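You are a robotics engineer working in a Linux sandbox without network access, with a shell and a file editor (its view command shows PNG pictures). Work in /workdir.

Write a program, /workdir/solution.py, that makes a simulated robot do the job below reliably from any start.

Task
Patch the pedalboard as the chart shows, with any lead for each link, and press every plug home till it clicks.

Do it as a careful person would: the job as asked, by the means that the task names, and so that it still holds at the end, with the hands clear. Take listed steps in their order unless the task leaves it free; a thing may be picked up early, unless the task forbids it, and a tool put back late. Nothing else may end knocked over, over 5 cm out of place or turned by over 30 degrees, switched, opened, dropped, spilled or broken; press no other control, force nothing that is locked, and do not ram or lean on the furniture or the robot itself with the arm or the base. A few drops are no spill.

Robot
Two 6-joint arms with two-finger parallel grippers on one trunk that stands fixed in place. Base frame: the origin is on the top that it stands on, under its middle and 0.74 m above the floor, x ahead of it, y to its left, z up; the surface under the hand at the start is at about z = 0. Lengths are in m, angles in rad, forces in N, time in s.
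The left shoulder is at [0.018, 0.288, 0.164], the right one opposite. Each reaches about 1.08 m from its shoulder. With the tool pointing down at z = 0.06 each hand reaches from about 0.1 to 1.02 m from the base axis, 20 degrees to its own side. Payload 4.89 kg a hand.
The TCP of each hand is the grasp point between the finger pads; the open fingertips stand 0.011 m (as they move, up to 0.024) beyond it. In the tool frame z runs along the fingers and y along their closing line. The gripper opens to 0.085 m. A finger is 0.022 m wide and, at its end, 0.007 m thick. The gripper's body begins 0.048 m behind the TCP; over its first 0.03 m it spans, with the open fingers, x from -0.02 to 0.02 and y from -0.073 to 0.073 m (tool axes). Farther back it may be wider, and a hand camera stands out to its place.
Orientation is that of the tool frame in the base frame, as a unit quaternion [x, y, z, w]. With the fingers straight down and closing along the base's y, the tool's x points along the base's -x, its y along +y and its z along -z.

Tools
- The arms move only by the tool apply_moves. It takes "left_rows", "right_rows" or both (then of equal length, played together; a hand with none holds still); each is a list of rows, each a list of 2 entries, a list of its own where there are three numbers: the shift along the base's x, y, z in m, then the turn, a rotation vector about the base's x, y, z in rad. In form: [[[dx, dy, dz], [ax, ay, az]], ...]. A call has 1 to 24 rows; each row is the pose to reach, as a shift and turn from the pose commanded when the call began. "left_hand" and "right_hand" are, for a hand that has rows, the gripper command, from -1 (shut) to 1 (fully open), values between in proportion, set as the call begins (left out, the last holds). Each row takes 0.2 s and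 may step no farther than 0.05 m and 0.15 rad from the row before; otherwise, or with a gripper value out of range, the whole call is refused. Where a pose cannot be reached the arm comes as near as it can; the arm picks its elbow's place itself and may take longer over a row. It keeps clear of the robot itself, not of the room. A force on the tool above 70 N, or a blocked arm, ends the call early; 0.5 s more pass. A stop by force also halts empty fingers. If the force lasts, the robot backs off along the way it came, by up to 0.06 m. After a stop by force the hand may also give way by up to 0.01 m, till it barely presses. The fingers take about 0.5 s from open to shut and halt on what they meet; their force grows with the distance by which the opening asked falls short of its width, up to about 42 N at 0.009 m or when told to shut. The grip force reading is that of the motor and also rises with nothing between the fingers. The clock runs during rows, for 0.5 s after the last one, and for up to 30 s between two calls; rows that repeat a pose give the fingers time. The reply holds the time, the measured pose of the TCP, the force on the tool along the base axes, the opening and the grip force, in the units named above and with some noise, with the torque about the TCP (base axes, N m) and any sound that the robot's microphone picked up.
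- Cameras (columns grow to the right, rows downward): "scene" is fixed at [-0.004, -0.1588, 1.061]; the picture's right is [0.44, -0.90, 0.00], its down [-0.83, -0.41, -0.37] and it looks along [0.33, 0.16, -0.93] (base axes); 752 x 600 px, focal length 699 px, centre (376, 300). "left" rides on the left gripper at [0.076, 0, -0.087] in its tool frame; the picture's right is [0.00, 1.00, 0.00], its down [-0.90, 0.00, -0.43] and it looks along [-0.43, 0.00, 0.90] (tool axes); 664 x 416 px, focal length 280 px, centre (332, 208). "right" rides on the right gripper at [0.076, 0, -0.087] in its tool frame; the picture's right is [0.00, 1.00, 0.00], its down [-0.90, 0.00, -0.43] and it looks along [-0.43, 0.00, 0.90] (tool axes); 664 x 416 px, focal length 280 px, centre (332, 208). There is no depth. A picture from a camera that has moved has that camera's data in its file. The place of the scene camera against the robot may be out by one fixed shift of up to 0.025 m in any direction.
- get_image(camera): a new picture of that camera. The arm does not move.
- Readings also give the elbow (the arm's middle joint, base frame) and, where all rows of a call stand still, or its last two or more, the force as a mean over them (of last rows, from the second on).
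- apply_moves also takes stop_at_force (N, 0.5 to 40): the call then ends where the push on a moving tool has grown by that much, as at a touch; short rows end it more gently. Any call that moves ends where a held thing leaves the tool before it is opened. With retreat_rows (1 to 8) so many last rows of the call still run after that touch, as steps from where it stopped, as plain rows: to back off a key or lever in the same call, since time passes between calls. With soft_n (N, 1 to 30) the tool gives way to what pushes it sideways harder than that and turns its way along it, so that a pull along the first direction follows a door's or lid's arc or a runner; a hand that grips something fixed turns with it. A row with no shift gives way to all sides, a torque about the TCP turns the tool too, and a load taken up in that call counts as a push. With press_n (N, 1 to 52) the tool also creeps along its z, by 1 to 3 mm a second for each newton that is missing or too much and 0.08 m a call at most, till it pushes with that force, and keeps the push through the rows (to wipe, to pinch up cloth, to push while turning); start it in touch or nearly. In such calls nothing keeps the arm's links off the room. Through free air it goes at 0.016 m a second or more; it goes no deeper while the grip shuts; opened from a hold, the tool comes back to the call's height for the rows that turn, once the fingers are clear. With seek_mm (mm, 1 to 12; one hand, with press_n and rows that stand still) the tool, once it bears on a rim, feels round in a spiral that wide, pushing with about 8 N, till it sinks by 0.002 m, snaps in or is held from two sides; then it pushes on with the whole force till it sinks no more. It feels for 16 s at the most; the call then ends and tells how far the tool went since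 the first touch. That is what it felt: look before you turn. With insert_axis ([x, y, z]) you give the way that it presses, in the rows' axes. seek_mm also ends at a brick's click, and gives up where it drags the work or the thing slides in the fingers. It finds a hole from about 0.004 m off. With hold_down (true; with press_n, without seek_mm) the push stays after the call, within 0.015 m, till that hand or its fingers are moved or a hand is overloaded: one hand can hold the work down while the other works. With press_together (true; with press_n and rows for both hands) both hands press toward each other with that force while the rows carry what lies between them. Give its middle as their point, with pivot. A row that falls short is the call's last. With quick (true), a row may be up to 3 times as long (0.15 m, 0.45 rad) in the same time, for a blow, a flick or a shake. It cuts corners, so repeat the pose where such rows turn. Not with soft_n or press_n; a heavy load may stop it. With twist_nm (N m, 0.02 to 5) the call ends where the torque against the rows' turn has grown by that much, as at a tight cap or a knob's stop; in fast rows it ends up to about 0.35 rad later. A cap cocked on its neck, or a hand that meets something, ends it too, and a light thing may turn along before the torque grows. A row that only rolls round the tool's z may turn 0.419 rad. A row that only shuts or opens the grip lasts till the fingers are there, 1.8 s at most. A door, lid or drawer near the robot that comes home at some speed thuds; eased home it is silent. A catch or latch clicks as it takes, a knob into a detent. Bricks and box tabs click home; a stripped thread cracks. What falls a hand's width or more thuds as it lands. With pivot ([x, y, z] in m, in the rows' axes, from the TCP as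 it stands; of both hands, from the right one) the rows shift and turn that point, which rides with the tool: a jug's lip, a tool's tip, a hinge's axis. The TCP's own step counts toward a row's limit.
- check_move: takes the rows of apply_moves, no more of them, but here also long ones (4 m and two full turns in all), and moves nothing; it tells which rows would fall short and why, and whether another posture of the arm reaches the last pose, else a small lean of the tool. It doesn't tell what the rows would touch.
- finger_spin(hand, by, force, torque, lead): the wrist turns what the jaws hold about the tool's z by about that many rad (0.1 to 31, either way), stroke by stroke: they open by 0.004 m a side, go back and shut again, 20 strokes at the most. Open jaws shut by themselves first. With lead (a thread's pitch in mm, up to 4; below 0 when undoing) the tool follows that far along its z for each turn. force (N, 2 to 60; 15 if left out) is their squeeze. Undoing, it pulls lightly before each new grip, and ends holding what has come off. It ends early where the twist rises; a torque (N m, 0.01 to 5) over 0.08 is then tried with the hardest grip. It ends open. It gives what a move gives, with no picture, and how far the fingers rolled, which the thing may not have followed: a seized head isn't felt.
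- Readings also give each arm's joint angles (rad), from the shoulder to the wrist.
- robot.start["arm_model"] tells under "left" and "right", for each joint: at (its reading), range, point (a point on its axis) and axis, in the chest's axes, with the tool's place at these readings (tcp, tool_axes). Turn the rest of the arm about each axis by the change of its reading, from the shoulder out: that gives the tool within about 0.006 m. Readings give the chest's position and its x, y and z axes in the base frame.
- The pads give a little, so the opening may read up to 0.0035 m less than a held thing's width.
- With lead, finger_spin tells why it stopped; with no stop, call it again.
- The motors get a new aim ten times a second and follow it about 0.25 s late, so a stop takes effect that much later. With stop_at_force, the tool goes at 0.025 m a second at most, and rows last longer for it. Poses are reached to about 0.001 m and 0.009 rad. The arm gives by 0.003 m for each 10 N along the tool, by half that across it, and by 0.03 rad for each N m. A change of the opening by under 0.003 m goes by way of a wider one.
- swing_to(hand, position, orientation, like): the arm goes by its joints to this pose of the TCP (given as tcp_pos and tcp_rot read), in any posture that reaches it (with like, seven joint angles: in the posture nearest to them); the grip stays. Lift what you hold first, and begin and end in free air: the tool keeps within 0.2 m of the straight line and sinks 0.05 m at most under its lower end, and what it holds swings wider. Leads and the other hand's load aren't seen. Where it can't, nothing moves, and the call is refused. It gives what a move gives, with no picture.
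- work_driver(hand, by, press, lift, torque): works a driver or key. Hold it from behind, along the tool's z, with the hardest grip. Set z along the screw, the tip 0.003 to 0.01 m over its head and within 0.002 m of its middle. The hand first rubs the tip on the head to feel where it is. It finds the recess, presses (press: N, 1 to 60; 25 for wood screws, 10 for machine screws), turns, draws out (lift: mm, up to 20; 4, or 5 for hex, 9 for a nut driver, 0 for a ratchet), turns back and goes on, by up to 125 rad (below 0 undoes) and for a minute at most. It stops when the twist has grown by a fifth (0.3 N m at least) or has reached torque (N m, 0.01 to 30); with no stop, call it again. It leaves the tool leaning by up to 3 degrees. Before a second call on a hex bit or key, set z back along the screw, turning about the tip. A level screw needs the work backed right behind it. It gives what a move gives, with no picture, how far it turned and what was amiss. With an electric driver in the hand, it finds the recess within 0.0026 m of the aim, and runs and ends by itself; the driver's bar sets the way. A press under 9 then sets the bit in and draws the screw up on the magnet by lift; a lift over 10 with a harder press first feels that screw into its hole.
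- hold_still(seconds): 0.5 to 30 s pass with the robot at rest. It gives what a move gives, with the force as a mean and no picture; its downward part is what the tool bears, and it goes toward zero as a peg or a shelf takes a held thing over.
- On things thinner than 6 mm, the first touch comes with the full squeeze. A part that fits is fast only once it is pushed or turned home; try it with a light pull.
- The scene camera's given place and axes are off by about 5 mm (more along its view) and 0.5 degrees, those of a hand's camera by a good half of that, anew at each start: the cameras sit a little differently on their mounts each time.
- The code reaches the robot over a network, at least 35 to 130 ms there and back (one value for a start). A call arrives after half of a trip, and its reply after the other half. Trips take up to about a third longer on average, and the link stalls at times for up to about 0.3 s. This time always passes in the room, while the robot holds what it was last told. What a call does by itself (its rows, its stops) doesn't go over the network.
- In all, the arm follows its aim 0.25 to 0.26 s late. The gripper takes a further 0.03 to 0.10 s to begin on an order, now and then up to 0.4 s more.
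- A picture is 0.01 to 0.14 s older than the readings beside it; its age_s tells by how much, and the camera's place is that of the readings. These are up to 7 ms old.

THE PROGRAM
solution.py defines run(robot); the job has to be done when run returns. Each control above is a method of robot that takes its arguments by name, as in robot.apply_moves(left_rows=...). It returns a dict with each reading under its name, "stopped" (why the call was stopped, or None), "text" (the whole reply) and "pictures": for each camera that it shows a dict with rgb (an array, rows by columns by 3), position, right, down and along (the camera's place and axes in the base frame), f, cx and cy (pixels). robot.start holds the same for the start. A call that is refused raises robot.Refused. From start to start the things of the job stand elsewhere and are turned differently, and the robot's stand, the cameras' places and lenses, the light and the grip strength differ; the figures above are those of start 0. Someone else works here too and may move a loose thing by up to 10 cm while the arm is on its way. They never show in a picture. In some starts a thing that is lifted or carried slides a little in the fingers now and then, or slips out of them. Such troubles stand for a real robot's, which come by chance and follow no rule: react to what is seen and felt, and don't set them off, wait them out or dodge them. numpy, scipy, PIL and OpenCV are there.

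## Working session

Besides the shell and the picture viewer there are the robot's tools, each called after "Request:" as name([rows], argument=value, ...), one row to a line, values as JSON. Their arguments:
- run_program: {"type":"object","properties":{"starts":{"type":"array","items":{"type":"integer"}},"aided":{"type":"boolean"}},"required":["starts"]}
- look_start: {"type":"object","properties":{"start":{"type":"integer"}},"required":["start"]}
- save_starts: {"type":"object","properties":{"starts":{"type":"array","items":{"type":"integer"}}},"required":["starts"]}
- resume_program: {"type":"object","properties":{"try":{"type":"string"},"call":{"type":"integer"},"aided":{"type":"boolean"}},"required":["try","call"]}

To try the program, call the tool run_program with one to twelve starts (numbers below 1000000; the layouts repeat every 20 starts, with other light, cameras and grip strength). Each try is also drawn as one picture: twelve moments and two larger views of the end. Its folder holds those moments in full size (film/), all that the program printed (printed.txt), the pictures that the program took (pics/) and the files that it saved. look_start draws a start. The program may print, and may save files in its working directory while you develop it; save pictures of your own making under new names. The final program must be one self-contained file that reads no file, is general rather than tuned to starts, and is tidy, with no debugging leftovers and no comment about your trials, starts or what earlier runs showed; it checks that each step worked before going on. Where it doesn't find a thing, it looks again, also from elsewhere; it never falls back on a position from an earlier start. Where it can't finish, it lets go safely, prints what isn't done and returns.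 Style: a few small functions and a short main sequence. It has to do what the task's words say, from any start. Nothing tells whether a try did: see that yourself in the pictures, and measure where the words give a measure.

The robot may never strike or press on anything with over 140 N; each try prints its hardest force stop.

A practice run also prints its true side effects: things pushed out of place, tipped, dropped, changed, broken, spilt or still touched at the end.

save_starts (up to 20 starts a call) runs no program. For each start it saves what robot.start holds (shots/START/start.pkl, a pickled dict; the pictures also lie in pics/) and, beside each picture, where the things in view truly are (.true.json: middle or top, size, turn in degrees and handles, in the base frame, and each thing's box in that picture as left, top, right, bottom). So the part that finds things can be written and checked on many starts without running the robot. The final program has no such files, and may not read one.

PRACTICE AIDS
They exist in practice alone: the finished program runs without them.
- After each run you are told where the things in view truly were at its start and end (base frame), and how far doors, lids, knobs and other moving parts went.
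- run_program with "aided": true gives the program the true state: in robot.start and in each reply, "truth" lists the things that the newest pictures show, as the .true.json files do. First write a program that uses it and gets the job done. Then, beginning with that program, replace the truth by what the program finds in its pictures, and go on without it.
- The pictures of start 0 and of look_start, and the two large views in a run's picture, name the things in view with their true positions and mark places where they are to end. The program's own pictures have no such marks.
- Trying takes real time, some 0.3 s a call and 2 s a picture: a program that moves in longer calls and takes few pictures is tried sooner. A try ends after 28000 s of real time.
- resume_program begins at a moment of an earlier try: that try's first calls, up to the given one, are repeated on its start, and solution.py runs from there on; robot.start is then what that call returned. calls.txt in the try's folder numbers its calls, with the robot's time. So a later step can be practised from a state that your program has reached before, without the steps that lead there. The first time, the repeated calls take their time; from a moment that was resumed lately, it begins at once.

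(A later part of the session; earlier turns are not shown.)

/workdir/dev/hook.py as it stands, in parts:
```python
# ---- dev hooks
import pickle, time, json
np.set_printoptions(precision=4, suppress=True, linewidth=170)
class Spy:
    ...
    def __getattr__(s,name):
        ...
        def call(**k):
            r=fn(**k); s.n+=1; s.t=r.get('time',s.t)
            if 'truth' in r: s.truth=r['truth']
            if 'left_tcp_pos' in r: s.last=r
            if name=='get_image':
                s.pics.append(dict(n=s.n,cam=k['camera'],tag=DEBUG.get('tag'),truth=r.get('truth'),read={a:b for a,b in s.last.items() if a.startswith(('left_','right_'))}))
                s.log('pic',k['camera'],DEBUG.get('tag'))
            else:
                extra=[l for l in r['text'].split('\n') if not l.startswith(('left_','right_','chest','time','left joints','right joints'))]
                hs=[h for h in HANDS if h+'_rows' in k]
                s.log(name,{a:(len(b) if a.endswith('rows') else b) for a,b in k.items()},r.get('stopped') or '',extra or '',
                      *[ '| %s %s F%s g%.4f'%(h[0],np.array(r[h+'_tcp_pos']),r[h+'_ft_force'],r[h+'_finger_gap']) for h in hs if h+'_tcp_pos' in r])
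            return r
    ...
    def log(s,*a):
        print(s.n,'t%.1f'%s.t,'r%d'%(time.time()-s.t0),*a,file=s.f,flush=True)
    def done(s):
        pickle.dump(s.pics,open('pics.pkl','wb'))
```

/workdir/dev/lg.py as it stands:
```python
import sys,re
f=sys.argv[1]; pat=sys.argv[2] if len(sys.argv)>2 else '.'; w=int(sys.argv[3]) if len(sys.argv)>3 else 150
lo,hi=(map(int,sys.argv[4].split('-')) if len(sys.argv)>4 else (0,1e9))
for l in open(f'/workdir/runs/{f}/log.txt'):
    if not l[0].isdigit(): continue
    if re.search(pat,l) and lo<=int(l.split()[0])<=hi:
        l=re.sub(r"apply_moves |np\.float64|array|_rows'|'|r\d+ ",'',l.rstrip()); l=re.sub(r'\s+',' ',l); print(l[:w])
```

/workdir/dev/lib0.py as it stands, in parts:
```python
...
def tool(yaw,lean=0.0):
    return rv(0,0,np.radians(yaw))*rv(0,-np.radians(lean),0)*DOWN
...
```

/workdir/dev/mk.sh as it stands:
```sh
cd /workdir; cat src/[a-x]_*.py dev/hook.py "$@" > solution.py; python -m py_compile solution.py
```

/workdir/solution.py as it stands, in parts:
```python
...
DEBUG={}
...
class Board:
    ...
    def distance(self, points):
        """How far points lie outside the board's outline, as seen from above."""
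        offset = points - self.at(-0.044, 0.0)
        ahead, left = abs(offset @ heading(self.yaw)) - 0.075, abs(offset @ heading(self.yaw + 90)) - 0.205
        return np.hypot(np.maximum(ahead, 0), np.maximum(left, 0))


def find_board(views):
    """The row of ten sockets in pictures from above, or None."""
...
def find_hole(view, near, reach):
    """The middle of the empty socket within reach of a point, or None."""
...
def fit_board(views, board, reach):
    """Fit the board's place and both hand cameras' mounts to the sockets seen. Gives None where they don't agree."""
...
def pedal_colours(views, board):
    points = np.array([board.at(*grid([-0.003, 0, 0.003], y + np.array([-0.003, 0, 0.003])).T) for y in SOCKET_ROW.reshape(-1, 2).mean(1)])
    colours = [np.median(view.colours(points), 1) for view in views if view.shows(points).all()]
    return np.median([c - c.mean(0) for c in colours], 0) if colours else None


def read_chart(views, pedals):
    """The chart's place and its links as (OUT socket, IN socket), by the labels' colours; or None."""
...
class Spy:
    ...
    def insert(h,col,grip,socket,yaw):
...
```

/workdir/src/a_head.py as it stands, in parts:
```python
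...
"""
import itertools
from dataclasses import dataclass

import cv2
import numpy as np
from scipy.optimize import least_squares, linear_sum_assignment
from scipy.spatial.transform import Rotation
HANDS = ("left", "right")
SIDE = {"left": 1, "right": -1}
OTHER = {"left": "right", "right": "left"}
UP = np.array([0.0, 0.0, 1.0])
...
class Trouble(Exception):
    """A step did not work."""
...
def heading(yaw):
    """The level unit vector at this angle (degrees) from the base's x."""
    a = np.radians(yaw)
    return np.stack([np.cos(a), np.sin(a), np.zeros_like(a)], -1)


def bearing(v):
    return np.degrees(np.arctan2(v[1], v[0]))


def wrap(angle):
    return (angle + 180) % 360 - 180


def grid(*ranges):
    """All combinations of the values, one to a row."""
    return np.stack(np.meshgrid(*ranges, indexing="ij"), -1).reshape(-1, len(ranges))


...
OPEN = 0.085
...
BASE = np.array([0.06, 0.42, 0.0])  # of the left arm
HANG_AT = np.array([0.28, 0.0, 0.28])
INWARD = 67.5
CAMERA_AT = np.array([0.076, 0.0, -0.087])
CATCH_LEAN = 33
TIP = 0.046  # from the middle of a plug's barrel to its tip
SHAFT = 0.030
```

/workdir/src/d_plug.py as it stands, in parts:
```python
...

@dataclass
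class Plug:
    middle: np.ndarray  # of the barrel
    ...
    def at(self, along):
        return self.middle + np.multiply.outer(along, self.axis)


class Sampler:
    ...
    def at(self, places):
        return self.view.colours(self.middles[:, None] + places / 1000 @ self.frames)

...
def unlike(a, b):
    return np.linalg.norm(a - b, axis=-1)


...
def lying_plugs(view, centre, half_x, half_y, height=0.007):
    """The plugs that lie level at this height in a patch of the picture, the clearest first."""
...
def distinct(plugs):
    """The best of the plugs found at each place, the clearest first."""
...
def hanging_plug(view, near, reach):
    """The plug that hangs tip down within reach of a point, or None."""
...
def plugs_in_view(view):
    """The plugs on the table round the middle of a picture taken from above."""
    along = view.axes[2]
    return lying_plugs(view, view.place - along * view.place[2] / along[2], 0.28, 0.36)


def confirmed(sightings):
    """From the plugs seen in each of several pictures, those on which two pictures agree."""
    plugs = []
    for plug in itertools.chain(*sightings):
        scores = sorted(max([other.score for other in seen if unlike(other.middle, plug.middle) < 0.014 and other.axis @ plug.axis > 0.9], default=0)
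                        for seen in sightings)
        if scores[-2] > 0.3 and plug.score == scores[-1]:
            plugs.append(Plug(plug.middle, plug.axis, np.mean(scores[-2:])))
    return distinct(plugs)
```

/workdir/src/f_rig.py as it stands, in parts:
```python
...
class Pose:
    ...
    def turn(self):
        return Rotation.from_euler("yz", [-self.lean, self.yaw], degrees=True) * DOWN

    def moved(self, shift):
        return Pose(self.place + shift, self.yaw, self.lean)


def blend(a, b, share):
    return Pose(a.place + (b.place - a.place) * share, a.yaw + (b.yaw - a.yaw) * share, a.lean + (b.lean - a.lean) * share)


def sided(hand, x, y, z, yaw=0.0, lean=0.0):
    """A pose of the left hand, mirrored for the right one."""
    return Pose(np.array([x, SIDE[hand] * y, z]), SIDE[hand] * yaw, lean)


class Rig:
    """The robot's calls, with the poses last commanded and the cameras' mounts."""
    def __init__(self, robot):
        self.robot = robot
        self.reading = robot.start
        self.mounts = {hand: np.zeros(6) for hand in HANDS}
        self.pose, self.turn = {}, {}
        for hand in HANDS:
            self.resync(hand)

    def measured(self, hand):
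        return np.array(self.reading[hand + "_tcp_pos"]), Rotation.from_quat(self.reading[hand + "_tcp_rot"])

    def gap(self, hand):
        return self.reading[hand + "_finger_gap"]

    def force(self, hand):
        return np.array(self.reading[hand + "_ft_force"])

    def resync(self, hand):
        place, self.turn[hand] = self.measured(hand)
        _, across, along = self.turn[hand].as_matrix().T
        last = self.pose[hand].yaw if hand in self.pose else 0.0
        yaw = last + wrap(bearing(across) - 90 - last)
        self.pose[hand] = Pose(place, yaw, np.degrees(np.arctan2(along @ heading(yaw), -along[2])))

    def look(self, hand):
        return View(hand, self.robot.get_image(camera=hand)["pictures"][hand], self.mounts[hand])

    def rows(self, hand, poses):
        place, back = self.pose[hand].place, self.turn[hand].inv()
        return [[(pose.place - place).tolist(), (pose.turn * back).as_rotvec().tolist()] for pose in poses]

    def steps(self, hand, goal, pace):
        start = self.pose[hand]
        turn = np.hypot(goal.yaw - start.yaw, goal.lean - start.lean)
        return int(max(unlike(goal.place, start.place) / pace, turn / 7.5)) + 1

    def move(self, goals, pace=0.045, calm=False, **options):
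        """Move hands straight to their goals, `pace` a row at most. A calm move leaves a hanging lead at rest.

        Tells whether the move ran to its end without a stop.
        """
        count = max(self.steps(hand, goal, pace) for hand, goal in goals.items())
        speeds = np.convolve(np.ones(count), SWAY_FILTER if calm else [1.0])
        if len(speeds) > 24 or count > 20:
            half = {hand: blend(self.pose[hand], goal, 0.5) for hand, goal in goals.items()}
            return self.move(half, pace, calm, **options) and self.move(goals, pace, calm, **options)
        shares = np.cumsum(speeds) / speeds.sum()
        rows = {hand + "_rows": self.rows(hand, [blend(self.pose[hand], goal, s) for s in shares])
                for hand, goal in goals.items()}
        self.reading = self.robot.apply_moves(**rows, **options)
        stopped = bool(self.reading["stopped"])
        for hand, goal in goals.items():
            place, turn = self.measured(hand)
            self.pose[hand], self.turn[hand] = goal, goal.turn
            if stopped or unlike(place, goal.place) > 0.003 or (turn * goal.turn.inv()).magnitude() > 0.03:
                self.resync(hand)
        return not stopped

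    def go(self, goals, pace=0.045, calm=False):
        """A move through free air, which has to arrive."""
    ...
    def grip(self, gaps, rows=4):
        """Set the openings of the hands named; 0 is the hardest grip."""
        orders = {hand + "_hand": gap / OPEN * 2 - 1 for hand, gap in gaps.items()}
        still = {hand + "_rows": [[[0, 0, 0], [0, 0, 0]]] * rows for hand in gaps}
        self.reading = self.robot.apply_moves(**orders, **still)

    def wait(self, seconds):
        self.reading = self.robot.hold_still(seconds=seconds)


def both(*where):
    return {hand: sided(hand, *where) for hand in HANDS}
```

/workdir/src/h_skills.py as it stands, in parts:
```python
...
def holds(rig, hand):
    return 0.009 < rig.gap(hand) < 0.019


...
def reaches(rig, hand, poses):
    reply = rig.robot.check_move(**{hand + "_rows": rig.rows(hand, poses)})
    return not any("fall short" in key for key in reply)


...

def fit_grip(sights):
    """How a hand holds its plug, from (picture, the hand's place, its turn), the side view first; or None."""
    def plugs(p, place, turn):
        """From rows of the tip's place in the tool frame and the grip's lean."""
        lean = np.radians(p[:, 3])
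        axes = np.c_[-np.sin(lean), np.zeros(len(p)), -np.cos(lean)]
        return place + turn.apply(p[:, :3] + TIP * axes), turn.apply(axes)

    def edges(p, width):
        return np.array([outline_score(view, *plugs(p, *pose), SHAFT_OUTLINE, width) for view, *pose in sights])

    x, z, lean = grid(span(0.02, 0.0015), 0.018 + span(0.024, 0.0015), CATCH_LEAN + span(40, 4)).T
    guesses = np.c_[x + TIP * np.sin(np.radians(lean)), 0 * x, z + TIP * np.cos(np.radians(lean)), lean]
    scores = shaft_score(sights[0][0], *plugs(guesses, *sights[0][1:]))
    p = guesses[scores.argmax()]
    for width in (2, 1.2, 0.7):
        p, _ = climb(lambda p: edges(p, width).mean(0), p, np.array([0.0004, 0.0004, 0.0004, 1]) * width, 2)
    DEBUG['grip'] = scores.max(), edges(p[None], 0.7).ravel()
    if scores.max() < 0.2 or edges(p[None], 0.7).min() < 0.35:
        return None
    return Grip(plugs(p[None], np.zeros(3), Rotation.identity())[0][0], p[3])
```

```bash
cd /workdir && python - <<'E'
s=open('src/d_plug.py').read()
a=s.index('def confirmed')
s=s[:a]+'''def agreed(sightings):
    """From the plugs seen in each of several pictures, the likely ones, scored by their two best pictures."""
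    plugs = []
    for plug in itertools.chain(*sightings):
        scores = sorted(max([other.score for other in seen if unlike(other.middle, plug.middle) < 0.014 and other.axis @ plug.axis > 0.9], default=0)
                        for seen in sightings)
        if plug.score == scores[-1] > 0.4:
            plugs.append(Plug(plug.middle, plug.axis, plug.score + 0.3 * scores[-2]))
    return distinct(plugs)
'''
open('src/d_plug.py','w').write(s)

s=open('src/a_head.py').read()
s=s.replace("import itertools\n","import itertools\nimport time\n").replace(", linear_sum_assignment","").replace("import dataclass","import dataclass, field")
open('src/a_head.py','w').write(s)

s=open('src/f_rig.py').read()
s=s.replace('''        self.pose, self.turn = {}, {}
''','''        self.pose, self.turn, self.grips = {}, {}, {}
        self.clicks = 0
''')
s=s.replace('''    def measured(self''','''    def apply(self, **orders):
        self.reading = self.robot.apply_moves(**orders)
        self.clicks += "snap" in self.reading["text"]

    def measured(self''')
s=s.replace("self.reading = self.robot.apply_moves(**rows, **options)","self.apply(**rows, **options)").replace("self.reading = self.robot.apply_moves(**orders, **still)","self.apply(**orders, **still)")
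s=s.replace('''    def force(self, hand):
        return np.array(self.reading[hand + "_ft_force"])
''','''    def holds(self, hand):
        """Whether the shut fingers are kept apart by a barrel."""
        return 0.009 < self.gap(hand) < 0.019
''')
s=s.replace('''    def steps(self''','''    def reaches(self, ways):
        """Whether the hands named can go through their lists of poses."""
        reply = self.robot.check_move(**{hand + "_rows": self.rows(hand, poses) for hand, poses in ways.items()})
        return not any("fall short" in key for key in reply)

    def steps(self''')
s=s.replace('''{hand + "_rows": [[[0, 0, 0], [0, 0, 0]]] * rows for hand in gaps}''','''{hand + "_rows": [STILL] * rows for hand in gaps}''')
s=s.replace('''@dataclass
class Pose''','''STILL = [[0, 0, 0], [0, 0, 0]]


@dataclass
class Pose''')
open('src/f_rig.py','w').write(s)
E
cat > src/g_survey.py <<'E'
# ---------------------------------------------------------------- looking round

LOOKOUTS = np.array([(0.42, 0.38, 0.38, 0, -15), (0.33, 0.16, 0.40, 0, 10), (0.22, 0.16, 0.36, 0, -20)])
ELSEWHERE = np.array([(0, 0, 0, 0, 0), (-0.03, 0.04, 0.04, -15, 5), (-0.01, -0.02, -0.02, 15, -5)])


@dataclass
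class Bench:
    board: Board
    chart: np.ndarray  # x, y and yaw of the middle of its foot
    links: list
    tried: list = field(default_factory=list)  # where plugs have been reached for

    def behind_chart(self, points):
        """How far points lie behind the chart's face, level; very negative beside it."""
        offset = points - np.r_[self.chart[:2], 0]
        ahead, left = offset @ heading(self.chart[2]), offset @ heading(self.chart[2] + 90)
        return np.where(abs(left) < 0.22, ahead - 0.554 * offset[..., 2], -1.0)


def look_from(rig, goals):
    rig.go(goals)
    return [rig.look(hand) for hand in goals]


def survey(rig, shift):
    """Pictures of the whole table from above."""
    return [view for where in LOOKOUTS + shift for view in look_from(rig, both(*where))]


def close_views(rig, board):
    """Pictures of the sockets from several sides, which tell how the cameras sit on their mounts."""
    views = []
    for yaw, lean, ahead, height in [(0, 0, 0.02, 0.17), (-55, 0, 0.01, 0.1), (0, 25, -0.01, 0.1), (55, 0, 0.01, 0.1), (0, -12, 0.02, 0.16)]:
        views += look_from(rig, {hand: Pose(board.at(ahead, SIDE[hand] * 0.135) + height * UP, board.yaw + SIDE[hand] * yaw, lean)
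                                 for hand in HANDS})
    return views


def study(rig):
    """Find the board, read the chart, and learn how the cameras sit."""
    for shift in ELSEWHERE:
        rise(rig, 0.42)
        views = survey(rig, shift)
        board = find_board(views[2:])
        if board is None:
            continue
        views += close_views(rig, board)
        rough = fit_board(views, board, 0.009)
        fine = rough and fit_board(views, rough[0], 0.004)
        if fine:
            board, rig.mounts = fine
            chart = read_chart(views[2:4], pedal_colours(views, board))
            if chart:
                return Bench(board, *chart)
    raise Trouble("the board or its chart could not be made out")


def loose_plugs(rig, bench, shift):
    """The plugs that lie on the table, the easiest to take first."""
    rise(rig, 0.38)
    plugs = agreed([plugs_in_view(view) for view in survey(rig, shift)])
    return sorted(filter(lambda plug: lies_free(bench, plug), plugs), key=lambda plug: -ease(bench, plug))


def lies_free(bench, plug):
    return bench.board.distance(plug.middle) > 0.02 and bench.behind_chart(plug.middle) < -0.02


def ease(bench, plug):
    tries = sum(unlike(place, plug.middle) < 0.015 for place in bench.tried)
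    return min(plug.score, 0.62) + 5 * min(bench.board.distance(plug.middle), 0.08) - 0.2 * abs(plug.middle[1]) - 0.3 * tries


def rise(rig, height):
    """Raise the hands that are lower than this, straight up."""
    goals = {hand: pose.moved((height - pose.place[2]) * UP) for hand, pose in rig.pose.items() if pose.place[2] < height - 0.02}
    if goals:
        rig.go(goals)


E
python - <<'E'
s=open('/workdir/src/h_skills.py').read()
fit=s[s.index('def fit_grip'):]
open('/workdir/src/h_skills.py','w').write('''# ---------------------------------------------------------------- how a hand holds a plug

@dataclass
class Grip:
    """How a hand holds a plug: its barrel's middle in the tool frame, and the lean at which it points straight down."""
    offset: np.ndarray
    lean: float
    trusted: bool = True

    def pose(self, middle, yaw, tilt=0.0):
        """The pose that puts the plug there, its cord end tipped forward by `tilt`."""
        pose = Pose(np.array(middle, float), yaw, self.lean - tilt)
        return pose.moved(-pose.turn.apply(self.offset))

    def plug(self, place, turn):
        a = np.radians(self.lean)
        return Plug(place + turn.apply(self.offset), turn.apply([-np.sin(a), 0, -np.cos(a)]))

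    def serves(self):
        """Whether the hand would stay clear of the board with the plug home."""
        spare = self.pose((TIP - SHAFT) * UP, 0).place[2] - fingertip_drop(self.lean)
        return self.trusted and 15 < self.lean < 45 and 0.002 < spare < 0.025


def fingertip_drop(lean):
    """How far the shut fingers reach below the TCP."""
    return 0.024 * np.cos(np.radians(lean)) + 0.011 * abs(np.sin(np.radians(lean)))


def upright_grip(lean=CATCH_LEAN):
    return Grip(Pose(0, 0, lean).turn.inv().apply([0.005, 0, -0.018]), lean)


def table_grip(lean):
    """The grip on a lying plug that keeps the fingertips just off the table."""
    return Grip(UP * (fingertip_drop(lean) - 0.005) / np.cos(np.radians(lean)), lean + 90, False)


'''+fit+'\n\n')
E
cat > src/i_pick.py <<'E'
# ---------------------------------------------------------------- lifting a lead off the table

HAND_SHAPE = np.vstack([grid([-x, x], [-y, 0, y], [z]) for x, y, z in
                        [(0.011, 0.026, 0.02), (0.014, 0.042, -0.015), (0.02, 0.06, -0.048), (0.04, 0.065, -0.08)]]
                       + [grid([0.1], [-0.025, 0.025], [-0.075])])


def rest_pose(hand):
    return sided(hand, 0.36, 0.3, 0.45, -30, 0)


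def swing(rig, hand, angles):
    """Turn an arm about its base through these angles, outward, to clear or cover the table beside that base."""
    for angle in angles:
        rig.go({hand: sided(hand, *(BASE + 0.4 * heading(angle))[:2], 0.5, angle)})


def swing_back(rig, hand):
    out = bearing(rig.pose[hand].place * [1, SIDE[hand], 1] - BASE)
    if out > 50:
        swing(rig, hand, [angle for angle in (100, 60, 15) if angle < out - 5])
        rig.go({hand: rest_pose(hand)})


def fits(bench, pose):
    """Whether a half-open hand has room there, beside the board and the chart."""
    points = pose.place + pose.turn.apply(HAND_SHAPE)
    return np.all((bench.board.distance(points) > 0.003) | (points[:, 2] > 0.085)) and np.all(bench.behind_chart(points) < -0.02)


def pick_way(rig, bench, hand, plug):
    """A way for this hand to take a lying plug and lift its lead: (grip, above, hover, grasp, top), or None."""
    facing = bearing(plug.middle * [1, SIDE[hand], 1] - BASE) * SIDE[hand]
    yaw = facing + wrap(bearing(plug.axis) - facing)
    for along, skew, lean in itertools.product((0, 0.009), (0, 15, -15), (-15, -30, 0, -40)):
        grip = table_grip(lean)
        grasp = grip.pose(plug.at(along), yaw + skew, 90)
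        hover, hang = grasp.moved(0.12 * UP), hang_pose(hand, grip)
        if not fits(bench, grasp) or not rig.reaches({hand: [Pose(rig.pose[hand].place, grasp.yaw, lean), hover, grasp]}):
            continue
        for share in (0.0, 0.2, 0.4, 0.6):
            top = blend(hover, hang, share)
            top.place[2] = 0.58
            above = Pose(np.r_[top.place[:2], 0.38], grasp.yaw, lean)
            if rig.reaches({hand: [above, hover, grasp, hover, blend(hover, top, 0.5), top]}):
                return grip, above, hover, grasp, top
    return None


def choose_plug(rig, bench, plugs):
    """A hand, and a plug that it has a way to. An arm can't reach close to its base; there it makes room for the other."""
    rig.go({hand: rest_pose(hand) for hand in HANDS})
    sides = {hand: [plug for plug in plugs if SIDE[hand] * plug.middle[1] > 0] for hand in HANDS}
    for plug in plugs:
        hand = "left" if plug.middle[1] > 0 else "right"
        way = pick_way(rig, bench, hand, plug)
        if way:
            return hand, plug, way
    for side in filter(sides.get, HANDS):
        hand = OTHER[side]
        swing(rig, side, (15, 60, 100, 140))
        rig.go({hand: sided(hand, 0.33, 0.0, 0.42)})
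        for plug in sides[side]:
            way = pick_way(rig, bench, hand, plug)
            if way:
                return hand, plug, way
        rig.go({hand: rest_pose(hand)})
        swing_back(rig, side)
    return None


def take_plug(rig, bench, hand, plug, way):
    """Go to a lying plug, see whether it is still there, and lift its lead by it."""
    bench.tried.append(plug.middle)
    for _ in range(3):
        rig.go({hand: way[1]})
        rig.go({hand: way[2]})
        found = [seen for seen in lying_plugs(rig.look(hand), plug.middle, 0.15, 0.15) if seen.score > 0.42 and lies_free(bench, seen)]
        DEBUG['log']('hover', plug, found)
        if not found:
            raise Trouble("the plug is not where it was seen")
        expected, plug = plug, min(found, key=lambda seen: unlike(seen.middle, plug.middle))
        way = pick_way(rig, bench, hand, plug)
        if way is None:
            raise Trouble("the plug lies out of reach")
        if unlike(plug.middle, expected.middle) < 0.02 and plug.axis @ expected.axis > 0.9:
            break
    grip, _, hover, grasp, top = way
    rig.grip({hand: 0.035}, 2)
    rig.go({hand: hover})
    rig.go({hand: grasp.moved(0.03 * UP)})
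    if not rig.move({hand: grasp}, pace=0.005, stop_at_force=10) and rig.pose[hand].place[2] > grasp.place[2] + 0.003:
        raise Trouble("something is in the fingers' way")
    rig.grip({hand: 0})
    if not rig.holds(hand):
        raise Trouble("the fingers missed the plug")
    rig.grips[hand] = grip
    rig.go({hand: hover})
    rig.go({hand: top}, calm=True)


def pick_up(rig, bench):
    for shift in ELSEWHERE:
        plugs = loose_plugs(rig, bench, shift)
        DEBUG['log']('loose', *['%s %d %.2f' % (p.middle[:2].round(3), bearing(p.axis), p.score) for p in plugs])
        choice = choose_plug(rig, bench, plugs)
        if choice:
            return take_plug(rig, bench, *choice)
    raise Trouble("no loose plug is in sight and in reach")


E
cat > src/j_hang.py <<'E'
# ---------------------------------------------------------------- passing a lead from hand to hand

def facing_lead(hand, grip, back, height, tilt=0.0):
    """The pose that holds a plug `back` short of where leads hang, facing that place."""
    yaw = -SIDE[hand] * INWARD
    return grip.pose(HANG_AT - back * heading(yaw) + height * UP, yaw, tilt)


def hang_pose(hand, grip):
    """The pose from which the lead's other plug hangs at about HANG_AT."""
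    tilt = np.clip(45, grip.lean + 5, grip.lean + 15)
    return facing_lead(hand, grip, 0.073, 0.265 + 0.0008 * tilt, tilt)


def find_hanging(rig, hand):
    """Where the hanging plug will come to rest: between its places in two pictures half a sway apart."""
    for back, height in [(0.08, 0.02), (0.1, 0.05), (0.07, 0.0)]:
        rig.go({hand: facing_lead(hand, upright_grip(), back, height)})
        views = [rig.look(hand)]
        time.sleep(0.5)
        views.append(rig.look(hand))
        plugs = [hanging_plug(view, HANG_AT, 0.065) for view in views]
        DEBUG['log']('far', *plugs)
        if all(plugs) and abs(plugs[0].middle[2] - plugs[1].middle[2]) < 0.02:
            return np.mean([plug.middle for plug in plugs], 0)
    raise Trouble("no plug hangs from the lead")


def close_in(rig, hand):
    """Bring the open fingers round the barrel of the plug that hangs between them. Gives the grip that this makes."""
    grip = upright_grip()
    for _ in range(5):
        pose = rig.pose[hand]
        wanted = grip.plug(pose.place, pose.turn).middle
        plug = hanging_plug(rig.look(hand), wanted, 0.04)
        if plug is None:
            raise Trouble("the hanging plug is not between the fingers")
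        left = heading(pose.yaw + 90)
        ahead, aside, up = np.array([heading(pose.yaw), left, UP]) @ (plug.middle - wanted)
        DEBUG['log']('lean %.1f %.1f %.1f' % (ahead * 1e3, aside * 1e3, up * 1e3), grip.lean, plug)
        if abs(ahead) < 0.006 and abs(aside) < 0.022 and abs(up) < 0.004:
            return grip
        if ahead > 0.004:  # the cord leans on the gripper's body, and less so with more lean
            grip = upright_grip(min(grip.lean + ahead / 0.00185, 42))
        rig.go({hand: grip.pose(plug.middle - left * aside * (abs(aside) < 0.022), pose.yaw)}, pace=0.003)
        rig.wait(0.6)
    raise Trouble("the hanging plug does not come to rest in the fingers")


def catch(rig, hand):
    """Take the plug that hangs from the other hand. The hand goes a little past it, so that its body stills the cord."""
    holder = OTHER[hand]
    hang = hang_pose(holder, rig.grips[holder])
    if unlike(rig.pose[holder].place, hang.place) > 0.015:
        rig.go({holder: hang}, calm=True)
    swing_back(rig, hand)
    middle, yaw = find_hanging(rig, hand), -SIDE[hand] * INWARD
    rig.go({hand: upright_grip().pose(middle - 0.04 * heading(yaw), yaw)})
    rig.go({hand: upright_grip().pose(middle + 0.01 * heading(yaw), yaw)}, pace=0.008)
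    rig.wait(1.0)
    grip = close_in(rig, hand)
    rig.grip({hand: 0})
    if not rig.holds(hand):
        raise Trouble("the fingers missed the hanging plug")
    rig.grips[hand] = grip


def hold_level(rig, tilts):
    """Hold the two plugs side by side, with the cord slack between them."""
    rig.go({hand: facing_lead(hand, rig.grips[hand], 0.1, 0.16, tilts[hand]) for hand in HANDS})


def let_hang(rig, hand):
    """Lower this hand's plug till it hangs from the other hand, and let it go."""
    holder = OTHER[hand]
    hold_level(rig, {hand: max(rig.grips[hand].lean - 30, 15), holder: 15})
    rig.go({hand: facing_lead(hand, rig.grips[hand], 0.0, 0.01, 15), holder: hang_pose(holder, rig.grips[holder])})
    del rig.grips[hand]
    rig.grip({hand: OPEN}, 3)


def showing_poses(hand, grip, height, yaw):
    """Poses in which the other hand's camera sees this hand's plug from the side, against the wall."""
    middle = np.array([0.38, SIDE[hand] * 0.02, height])
    sight = SIDE[hand] * (90 - yaw)
    camera = Pose(middle - 0.02 * UP - 0.19 * heading(sight), sight - SIDE[hand] * 28, 58)
    return {hand: grip.pose(middle, -SIDE[hand] * yaw), OTHER[hand]: camera.moved(-camera.turn.apply(CAMERA_AT))}


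def measure_grips(rig):
    """Measure how each hand holds its plug, with the other hand's camera and its own."""
    hold_level(rig, dict.fromkeys(HANDS, 5))
    for height, yaw in [(0.48, 45), (0.53, 38)]:
        sights = {hand: [] for hand in HANDS}
        for hand in HANDS:
            watcher = OTHER[hand]
            rig.go(showing_poses(hand, rig.grips[hand], height, yaw))
            view = rig.look(watcher)
            sights[hand].insert(0, (view, *rig.measured(hand)))
            sights[watcher].append((view, *rig.measured(watcher)))
        grips = {hand: fit_grip(sights[hand]) for hand in HANDS}
        DEBUG['log']('grips', grips)
        if all(grips.values()):
            break
    for hand, grip in grips.items():
        rig.grips[hand] = grip or replace(rig.grips[hand], trusted=False)
    if not all(grip.serves() for grip in rig.grips.values()):
        raise Trouble("a plug sits badly in the fingers")


E
cat > src/k_plug.py <<'E'
# ---------------------------------------------------------------- plugging in

def over(grip, socket, yaw, height):
    """The pose that holds the plug upright with its tip this high over a socket."""
    return grip.pose(socket + (TIP + height) * UP, yaw)


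def plugging_yaws(rig, bench, sockets):
    """Headings at which both hands reach their sockets."""
    for inward in sorted(itertools.product((15, 25, 5, 35), repeat=2), key=lambda pair: sum(abs(a - 17) for a in pair)):
        yaws = {hand: bench.board.yaw - SIDE[hand] * angle for hand, angle in zip(HANDS, inward)}
        if rig.reaches({hand: [over(rig.grips[hand], sockets[hand], yaws[hand], height) for height in (0.17, 0.03, -SHAFT - 0.01)]
                        for hand in HANDS}):
            return yaws
    max(rig.grips.values(), key=lambda grip: grip.lean).trusted = False
    raise Trouble("the sockets are out of reach with these grips")


def press_home(rig, hand, socket, yaw):
    """Guide the plug into its socket, and press till it clicks."""
    grip, clicks = rig.grips[hand], rig.clicks

    def depth():
        return socket[2] - grip.plug(*rig.measured(hand)).at(-TIP)[2]

    hole = find_hole(rig.look(hand), socket, 0.005)
    DEBUG['log']('hole', None if hole is None else (hole - socket) * 1000)
    rig.go({hand: over(grip, socket, yaw, 0.004)}, pace=0.01)
    rig.resync(hand)
    rig.go({hand: over(grip, socket, yaw, 0.003)})
    rig.move({hand: over(grip, socket, yaw, -0.012)}, pace=0.003, stop_at_force=8)
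    DEBUG['log']('depth', depth())
    if depth() < 0.006:
        rig.apply(**{hand + "_rows": [STILL] * 3}, press_n=10, seek_mm=5, insert_axis=[0, 0, -1])
        rig.resync(hand)
        DEBUG['log']('sought depth', depth())
    if depth() < 0.006:
        raise Trouble("the plug did not enter its socket")
    for force in (28, 38):
        rig.move({hand: rig.pose[hand].moved((depth() - SHAFT - force / 3500) * UP)}, pace=0.004, stop_at_force=force)
        DEBUG['log']('home depth', depth(), rig.clicks - clicks)
        if rig.clicks > clicks and depth() > SHAFT - 0.004:
            return
    raise Trouble("the plug did not click")


def back_off(rig, hands):
    """Open the fingers a little, and draw them back along the tool."""
    for hand in hands:
        rig.grips.pop(hand, None)
    rig.grip(dict.fromkeys(hands, 0.025), 3)
    rig.go({hand: rig.pose[hand].moved(-0.06 * rig.pose[hand].turn.apply(UP)) for hand in hands}, pace=0.015)


def plug_in(rig, bench, link):
    sockets = dict(zip(HANDS, bench.board.sockets[sorted(link)]))
    yaws = plugging_yaws(rig, bench, sockets)
    for height in (0.17, 0.03):
        rig.go({hand: over(rig.grips[hand], sockets[hand], yaws[hand], height) for hand in HANDS}, pace=0.03)
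    for hand in HANDS:
        press_home(rig, hand, sockets[hand], yaws[hand])


E
cat > src/m_job.py <<'E'
# ---------------------------------------------------------------- the job

def patch(rig, bench, link):
    """Make one link, going on from whatever the hands hold."""
    if not rig.grips:
        pick_up(rig, bench)
    for hand in HANDS:
        if hand not in rig.grips:
            catch(rig, hand)
    for hand in HANDS:
        if not rig.grips[hand].serves():
            let_hang(rig, hand)
            catch(rig, hand)
    measure_grips(rig)
    plug_in(rig, bench, link)


def recover(rig):
    """After a step has failed: see which hands still hold a plug, and bring all up into free air."""
    rig.wait(1.0)
    for hand in HANDS:
        rig.resync(hand)
    rig.grips = {hand: grip for hand, grip in rig.grips.items() if rig.holds(hand)}
    empty = [hand for hand in HANDS if hand not in rig.grips]
    shut = [hand for hand in empty if rig.gap(hand) < 0.02]
    if shut:
        rig.grip(dict.fromkeys(shut, 0.025), 3)
    for hand in empty:
        if rig.grips and unlike(rig.pose[hand].place, HANG_AT) < 0.1:
            rig.go({hand: rig.pose[hand].moved(-0.1 * heading(rig.pose[hand].yaw))}, pace=0.02)
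    rise(rig, 0.35)
    for hand in sorted(empty, key=lambda hand: SIDE[hand] * rig.pose[hand].place[1]):
        swing_back(rig, hand)
        rig.go({hand: rest_pose(hand)})
        rig.grip({hand: OPEN}, 1)


def make_link(rig, bench, link):
    for _ in range(7):
        try:
            patch(rig, bench, link)
        except Trouble as trouble:
            print("trying again:", trouble)
            DEBUG['log']('TROUBLE', trouble)
            recover(rig)
            continue
        back_off(rig, HANDS)
        rig.go({hand: rig.pose[hand].moved([-0.02, 0, 0.22]) for hand in HANDS})
        rig.grip(dict.fromkeys(HANDS, OPEN), 1)
        return True
    return False


def job(robot):
    rig = Rig(robot)
    bench = study(rig)
    DEBUG['calib'] = bench.board.middle, bench.board.yaw, rig.mounts
    for link in bench.links:
        if not make_link(rig, bench, link):
            print("not done:", link)
            break
    rig.go({hand: rest_pose(hand) for hand in HANDS})


E
sed -i 's/import dataclass, field/import dataclass, field, replace/' src/a_head.py
cat > dev/main.py <<'E'
def run(robot):
    robot=Spy(robot); DEBUG['log']=robot.log
    try: job(robot)
    except Trouble as e: print('TROUBLE',e)
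    finally:
        robot.done(); pickle.dump(DEBUG.get('calib'),open('calib.pkl','wb'))
E
python - <<'E'
s=open('/workdir/dev/hook.py').read()
s=s.replace("tag=DEBUG.get('tag'),","tag=(who(),k['camera'],None),").replace("s.log('pic',k['camera'],DEBUG.get('tag'))","s.log('pic',k['camera'],who())")
s=s.replace("s.log(name,{","s.log(who(),name,{")
s+='''def who():
    f=sys._getframe(2)
    while f.f_code.co_name in ('call','apply','move','go','grip','wait','look','look_from','reaches','<listcomp>','<dictcomp>'): f=f.f_back
    return f.f_code.co_name
'''
s=s.replace("import pickle, time, json","import pickle, time, json, sys")
open('/workdir/dev/hook.py','w').write(s)
E
sh dev/mk.sh dev/main.py; python -m pyflakes solution.py 2>/dev/null | head
```

```text
(no output)
```

Request:
run_program(starts=[28,22,20,31])

```text
start 28: the program ran to its end; ended at 625 s after 480 calls; force stops 0; side effects: none; picture: runs/020_start28/film.png
truly, at the start (base frame, m): red patch lead middle [0.504, 0.5, 0.003]; red jack plug middle [0.385, 0.471, 0.007], turned -63.0 degrees; red jack plug middle [0.405, 0.432, 0.007], turned -63.0 degrees; yellow patch lead middle [0.42, 0.329, 0.003]; yellow jack plug middle [0.308, 0.375, 0.007], turned -102.0 degrees; yellow jack plug middle [0.299, 0.332, 0.007], turned -102.0 degrees; purple patch lead middle [0.335, -0.13, 0.003]; purple jack plug middle [0.215, -0.112, 0.007], turned -90.0 degrees; purple jack plug middle [0.217, -0.156, 0.007], turned -88.0 degrees; grey patch lead middle [0.425, -0.255, 0.003]; grey jack plug middle [0.306, -0.235, 0.007], turned -89.0 degrees; grey jack plug middle [0.307, -0.279, 0.007], turned -89.0 degrees; pink patch lead middle [0.304, -0.365, 0.003]; pink jack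 plug middle [0.192, -0.318, 0.007], turned -102.0 degrees; pink jack plug middle [0.183, -0.361, 0.007], turned -102.0 degrees; patch chart middle [0.656, 0.173, 0.133], turned -94.0 degrees
truly, at the end (base frame, m): red patch lead middle [0.433, -0.004, 0.172]; red jack plug middle [0.43, -0.099, 0.071], turned -29.0 degrees; red jack plug middle [0.452, 0.089, 0.071], turned 147.0 degrees; yellow patch lead middle [0.493, 0.024, 0.143]; yellow jack plug middle [0.457, 0.133, 0.071], turned 178.0 degrees; yellow jack plug middle [0.434, -0.066, 0.071], turned -47.0 degrees; purple patch lead middle [0.433, 0.158, 0.116]; purple jack plug middle [0.448, 0.056, 0.071], turned 3.0 degrees; purple jack plug middle [0.471, 0.244, 0.071], turned 169.0 degrees; grey patch lead middle [0.431, 0.118, 0.116]; grey jack plug middle [0.443, 0.012, 0.071], turned 11.0 degrees; grey jack plug middle [0.467, 0.21, 0.071], turned -171.0 degrees; pink patch lead middle [0.423, 0.08, 0.121]; pink jack plug middle [0.439, -0.022, 0.071], turned 33.0 degrees; pink jack plug middle [0.461, 0.167, 0.071], turned 168.0 degrees
trying again: the hanging plug is not between the fingers
trying again: the hanging plug does not come to rest in the fingers
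trying again: the fingers missed the hanging plug
trying again: the fingers missed the hanging plug
trying again: a plug sits badly in the fingers

start 22: the program ran to its end; ended at 520 s after 398 calls; force stops 0; side effects: none; picture: runs/020_start22/film.png
truly, at the start (base frame, m): red patch lead middle [0.307, 0.384, 0.003]; red jack plug middle [0.221, 0.469, 0.007], turned -124.0 degrees; red jack plug middle [0.196, 0.433, 0.007], turned -124.0 degrees; yellow patch lead middle [0.311, 0.3, 0.003]; yellow jack plug middle [0.192, 0.317, 0.007], turned -90.0 degrees; yellow jack plug middle [0.192, 0.273, 0.007], turned -90.0 degrees; purple patch lead middle [0.526, -0.154, 0.003]; purple jack plug middle [0.405, -0.157, 0.007], turned -78.0 degrees; purple jack plug middle [0.414, -0.2, 0.007], turned -78.0 degrees; grey patch lead middle [0.364, -0.136, 0.003]; grey jack plug middle [0.243, -0.156, 0.007], turned -72.0 degrees; grey jack plug middle [0.26, -0.197, 0.007], turned -68.0 degrees; pink patch lead middle [0.523, -0.337, 0.003]; pink jack plug middle [0.402, -0.351, 0.007], turned -73.0 degrees; pink jack plug middle [0.415, -0.393, 0.007], turned -73.0 degrees; patch chart middle [0.655, 0.2, 0.133], turned -88.0 degrees
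truly, at the end (base frame, m): red patch lead middle [0.437, 0.02, 0.168]; red jack plug middle [0.467, -0.072, 0.071], turned -17.0 degrees; red jack plug middle [0.443, 0.117, 0.071], turned 174.0 degrees; yellow patch lead middle [0.407, 0.096, 0.106]; yellow jack plug middle [0.457, 0.005, 0.071], turned 3.0 degrees; yellow jack plug middle [0.434, 0.194, 0.071], turned 177.0 degrees; purple patch lead middle [0.488, 0.147, 0.145]; purple jack plug middle [0.428, 0.238, 0.071], turned -131.0 degrees; purple jack plug middle [0.453, 0.039, 0.071], turned -7.0 degrees; grey patch lead middle [0.405, 0.168, 0.101]; grey jack plug middle [0.448, 0.083, 0.071], turned 31.0 degrees; grey jack plug middle [0.424, 0.271, 0.071], turned -167.0 degrees; pink patch lead middle [0.43, 0.067, 0.119]; pink jack plug middle [0.463, -0.038, 0.071], turned 17.0 degrees; pink jack plug middle [0.438, 0.16, 0.071], turned -157.0 degrees

start 20: the program ran to its end; ended at 142 s after 103 calls; force stops 0; side effects: patch yellow a is still touched; picture: runs/020_start20/film.png
truly, at the start (base frame, m): red patch lead middle [0.165, 0.269, 0.003]; red jack plug middle [0.048, 0.238, 0.007], turned -86.0 degrees; yellow patch lead middle [0.323, 0.365, 0.003]; yellow jack plug middle [0.203, 0.346, 0.007], turned -71.0 degrees; yellow jack plug middle [0.217, 0.305, 0.007], turned -71.0 degrees; purple patch lead middle [0.213, -0.181, 0.003]; purple jack plug middle [0.093, -0.167, 0.007], turned -86.0 degrees; purple jack plug middle [0.095, -0.211, 0.007], turned -86.0 degrees; grey patch lead middle [0.268, -0.302, 0.003]; grey jack plug middle [0.151, -0.272, 0.007], turned -94.0 degrees; grey jack plug middle [0.148, -0.316, 0.007], turned -94.0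 degrees; pink patch lead middle [0.346, -0.429, 0.003]; pink jack plug middle [0.225, -0.418, 0.007], turned -85.0 degrees; pink jack plug middle [0.229, -0.462, 0.007], turned -85.0 degrees; patch chart middle [0.515, -0.052, 0.133], turned -90.0 degrees
truly, at the end (base frame, m): red patch lead middle [0.165, 0.269, 0.003]; red jack plug middle [0.045, 0.282, 0.007], turned -86.0 degrees; red jack plug middle [0.048, 0.238, 0.007], turned -86.0 degrees; yellow patch lead middle [0.3, 0.198, 0.405]; yellow jack plug middle [0.33, 0.241, 0.408], turned -173.0 degrees; yellow jack plug middle [0.313, 0.311, 0.37], turned 163.0 degrees; purple patch lead middle [0.213, -0.181, 0.003]; purple jack plug middle [0.093, -0.167, 0.007], turned -86.0 degrees; purple jack plug middle [0.095, -0.211, 0.007], turned -86.0 degrees; grey patch lead middle [0.268, -0.302, 0.003]; grey jack plug middle [0.151, -0.272, 0.007], turned -94.0 degrees; grey jack plug middle [0.148, -0.316, 0.007], turned -94.0 degrees; pink patch lead middle [0.346, -0.429, 0.003]; pink jack plug middle [0.225, -0.418, 0.007], turned -85.0 degrees; pink jack plug middle [0.229, -0.462, 0.007], turned -85.0 degrees
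trying again: a plug sits badly in the fingers
trying again: the left hand fell short of its goal
trying again: the left hand fell short of its goal
trying again: the left hand fell short of its goal
trying again: the left hand fell short of its goal
trying again: the left hand fell short of its goal
trying again: the left hand fell short of its goal
not done: (np.int64(0), np.int64(5))
TROUBLE a move was stopped: stopped in row 7 (right hand): the held thing left the tool; the commanded pose is now the measured one

start 31: the program ran to its end; ended at 362 s after 290 calls; force stops 0; side effects: patch yellow a is still touched; picture: runs/020_start31/film.png
truly, at the start (base frame, m): red patch lead middle [0.382, 0.332, 0.003]; red jack plug middle [0.263, 0.355, 0.007], turned -90.0 degrees; red jack plug middle [0.263, 0.311, 0.007], turned -90.0 degrees; yellow patch lead middle [0.257, 0.251, 0.003]; yellow jack plug middle [0.137, 0.273, 0.007], turned -90.0 degrees; yellow jack plug middle [0.137, 0.229, 0.007], turned -90.0 degrees; purple patch lead middle [0.228, -0.321, 0.003]; purple jack plug middle [0.119, -0.268, 0.007], turned -106.0 degrees; purple jack plug middle [0.107, -0.31, 0.007], turned -106.0 degrees; grey patch lead middle [0.336, -0.309, 0.004]; grey jack plug middle [0.217, -0.331, 0.008], turned -67.0 degrees; grey jack plug middle [0.233, -0.373, 0.007], turned -69.0 degrees; pink patch lead middle [0.306, -0.527, 0.003]; pink jack plug middle [0.202, -0.464, 0.007], turned -111.0 degrees; pink jack plug middle [0.187, -0.505, 0.007], turned -111.0 degrees; patch chart middle [0.561, 0.02, 0.133], turned -91.0 degrees
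truly, at the end (base frame, m): red patch lead middle [0.209, 0.072, 0.099]; red jack plug middle [0.262, -0.016, 0.071], turned -5.0 degrees; red jack plug middle [0.218, 0.169, 0.071], turned -170.0 degrees; yellow patch lead middle [0.25, 0.26, 0.074]; yellow jack plug middle [0.139, 0.275, 0.111], turned -88.0 degrees; yellow jack plug middle [0.136, 0.222, 0.008], turned -70.0 degrees; purple patch lead middle [0.23, -0.316, 0.003]; purple jack plug middle [0.119, -0.268, 0.007], turned -106.0 degrees; grey patch lead middle [0.225, 0.035, 0.121]; grey jack plug middle [0.272, -0.059, 0.071], turned 25.0 degrees; grey jack plug middle [0.226, 0.135, 0.071], turned -146.0 degrees; pink patch lead middle [0.244, -0.004, 0.171]; pink jack plug middle [0.28, -0.092, 0.071], turned 37.0 degrees; pink jack plug middle [0.236, 0.093, 0.071], turned -148.0 degrees; cream knob middle [0.19, 0.426, 0.008], turned -90.0 degrees; fuse cap middle [0.248, 0.426, 0.01], turned -90.0 degrees
trying again: the left hand fell short of its goal
TROUBLE the left hand fell short of its goal
```

```bash
cd /workdir; python dev/lg.py 020_start28 'TROUBLE' 150; n=$(grep -m1 TROUBLE runs/020_start28/log.txt | cut -d' ' -f1); python dev/lg.py 020_start28 'far|lean -?[0-9]|TROUBLE|grips \{|catch.*hand|heard' 210 $((n-25))-$((n+100)) | sed 's/Plug(middle=//g; s/axis=//g; s/score=\(0...\)[0-9]*/\1/g'
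```

```text
228 t287.3 TROUBLE the hanging plug is not between the fingers
254 t322.2 TROUBLE the hanging plug does not come to rest in the fingers
269 t343.2 TROUBLE the fingers missed the hanging plug
283 t363.1 TROUBLE the fingers missed the hanging plug
302 t389.1 TROUBLE a plug sits badly in the fingers
210 t262.9 far ([ 0.2753, -0.0192, 0.3103]), ([0.0378, 0.0444, 0.9983]), score=(0.747463087758062)) ([ 0.2901, -0.0138, 0.3114]), ([-0.0142, 0.0544, 0.9984]), score=(0.77086367
214 t269.8 lean 8.9 -1.4 -2.2 33 ([ 0.2886, -0.0346, 0.3087]), ([ 0.0437, -0.0134, 0.999 ]), score=(0.7242118200765293))
217 t272.9 lean 2.0 -1.2 -0.4 37.82778548622602 ([ 0.2896, -0.0363, 0.3082]), ([0.0133, 0.0351, 0.9993]), score=(0.7280798370660263))
218 t275.4 catch {left_hand: -1.0, left: 4} | l [ 0.2878 -0.0296 0.3277] F[-0.7, 0.2, 1.1] g0.0134
224 t281.0 far ([ 0.2652, -0.0027, 0.3018]), ([ 0.527 , -0.3429, 0.7776]), score=(0.6767981165273891)) ([0.271 , 0.0029, 0.3002]), ([ 0.5378, -0.2962, 0.7893]), score=(0.689914
228 t287.3 TROUBLE the hanging plug is not between the fingers
236 t296.8 far ([0.2709, 0.0072, 0.2981]), ([ 0.5394, -0.3022, 0.786 ]), score=(0.6889230459901986)) ([0.2687, 0.0025, 0.2983]), ([ 0.5844, -0.218 , 0.7816]), score=(0.67448899
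240 t303.8 lean 13.7 2.9 -1.2 33 ([0.2762, 0.0278, 0.297 ]), ([ 0.5664, -0.2657, 0.7801]), score=(0.6793677456988461))
243 t307.1 lean 31.0 -6.0 -9.3 40.404860585241515 ([0.2963, 0.0531, 0.2877]), ([ 0.3674, -0.2422, 0.898 ]), score=(0.4720318452812953))
246 t311.6 lean 27.9 -1.8 7.2 42 ([0.3048, 0.0776, 0.2931]), ([ 0.5506, -0.0202, 0.8345]), score=(0.5409182013199761))
249 t316.1 lean -1.8 8.0 11.1 42 ([0.295 , 0.0798, 0.3042]), ([ 0.5046, -0.1322, 0.8532]), score=(0.55379251534958))
252 t319.2 lean 0.2 9.5 7.7 42 ([0.2937, 0.0805, 0.3118]), ([ 0.4658, -0.0875, 0.8806]), score=(0.5638621871737218))
254 t322.2 TROUBLE the hanging plug does not come to rest in the fingers
261 t330.5 far ([ 0.2705, -0.0036, 0.2971]), ([ 0.5174, -0.2997, 0.8015]), score=(0.6821489469392531)) ([0.2561, 0.0189, 0.2959]), ([ 0.577 , -0.3234, 0.75 ]), score=(0.6960796
265 t336.9 lean 14.3 -5.6 -1.7 33 ([0.2778, 0.028 , 0.2948]), ([ 0.5717, -0.2267, 0.7885]), score=(0.6699623495813911))
268 t340.6 lean -1.4 -3.2 -0.3 40.745923641829236 ([0.2781, 0.0271, 0.294 ]), ([ 0.5685, -0.2379, 0.7875]), score=(0.6569190406021069))
269 t343.2 catch {right_hand: -1.0, right: 4} | r [0.2739 0.0249 0.3126] F[0.1, -0.5, -0.3] g0.0077
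269 t343.2 TROUBLE the fingers missed the hanging plug
278 t353.9 far ([0.2841, 0.0635, 0.2928]), ([ 0.4826, -0.2653, 0.8347]), score=(0.6522687894615924)) ([ 0.2738, -0.028 , 0.2932]), ([ 0.4281, -0.1722, 0.8872]), score=(0.692063
282 t360.4 lean -4.3 -16.7 -2.8 33 ([0.2965, 0.0167, 0.2902]), ([ 0.4538, -0.166 , 0.8755]), score=(0.6999704247398463))
283 t363.1 catch {right_hand: -1.0, right: 4} | r [0.2807 0.0219 0.3109] F[0.9, 0.0, 1.4] g0.0060
283 t363.1 TROUBLE the fingers missed the hanging plug
292 t373.5 far ([ 0.2856, -0.0117, 0.2921]), ([ 0.3993, -0.1963, 0.8956]), score=(0.675727097383266)) ([0.2515, 0.0174, 0.2888]), ([ 0.5162, -0.2266, 0.826 ]), score=(0.6935131
296 t380.5 lean -0.4 -8.7 0.7 33 ([0.2803, 0.0084, 0.2912]), ([ 0.5043, -0.1896, 0.8424]), score=(0.6618093026315034))
297 t383.4 catch {right_hand: -1.0, right: 4} | r [0.2702 0.0082 0.3087] F[0.1, 1.2, -0.1] g0.0135
302 t389.1 grips {left: Grip(offset=([0.0074, 0.0003, 0.0203]), lean=(36.6), trusted=True), right: Grip(offset=([ 0.0157, -0.0008, 0.0177]), lean=(49.900000000000006), trusted=True)}
302 t389.1 TROUBLE a plug sits badly in the fingers
309 t397.9 far ([0.2724, 0.0137, 0.2883]), ([ 0.4328, -0.2053, 0.8778]), score=(0.7029284189985942)) ([0.2728, 0.0053, 0.2903]), ([ 0.4197, -0.2519, 0.872 ]), score=(0.67382174
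313 t404.8 lean 14.0 4.9 -0.9 33 ([0.2773, 0.0336, 0.2884]), ([ 0.4421, -0.2049, 0.8732]), score=(0.6926618675188844))
316 t408.2 lean -0.8 5.9 -1.4 40.574119773462456 ([0.276 , 0.0332, 0.2871]), ([ 0.4498, -0.1866, 0.8734]), score=(0.6696964972635332))
317 t410.9 catch {right_hand: -1.0, right: 4} | r [0.2801 0.0277 0.3053] F[-0.2, 0.0, 0.7] g0.0137
322 t416.6 grips {left: Grip(offset=([0.0075, 0.0001, 0.0198]), lean=(35.949999999999996), trusted=True), right: Grip(offset=([ 0.0157, -0.0001, 0.0188]), lean=(42.75), trusted=True)}
```

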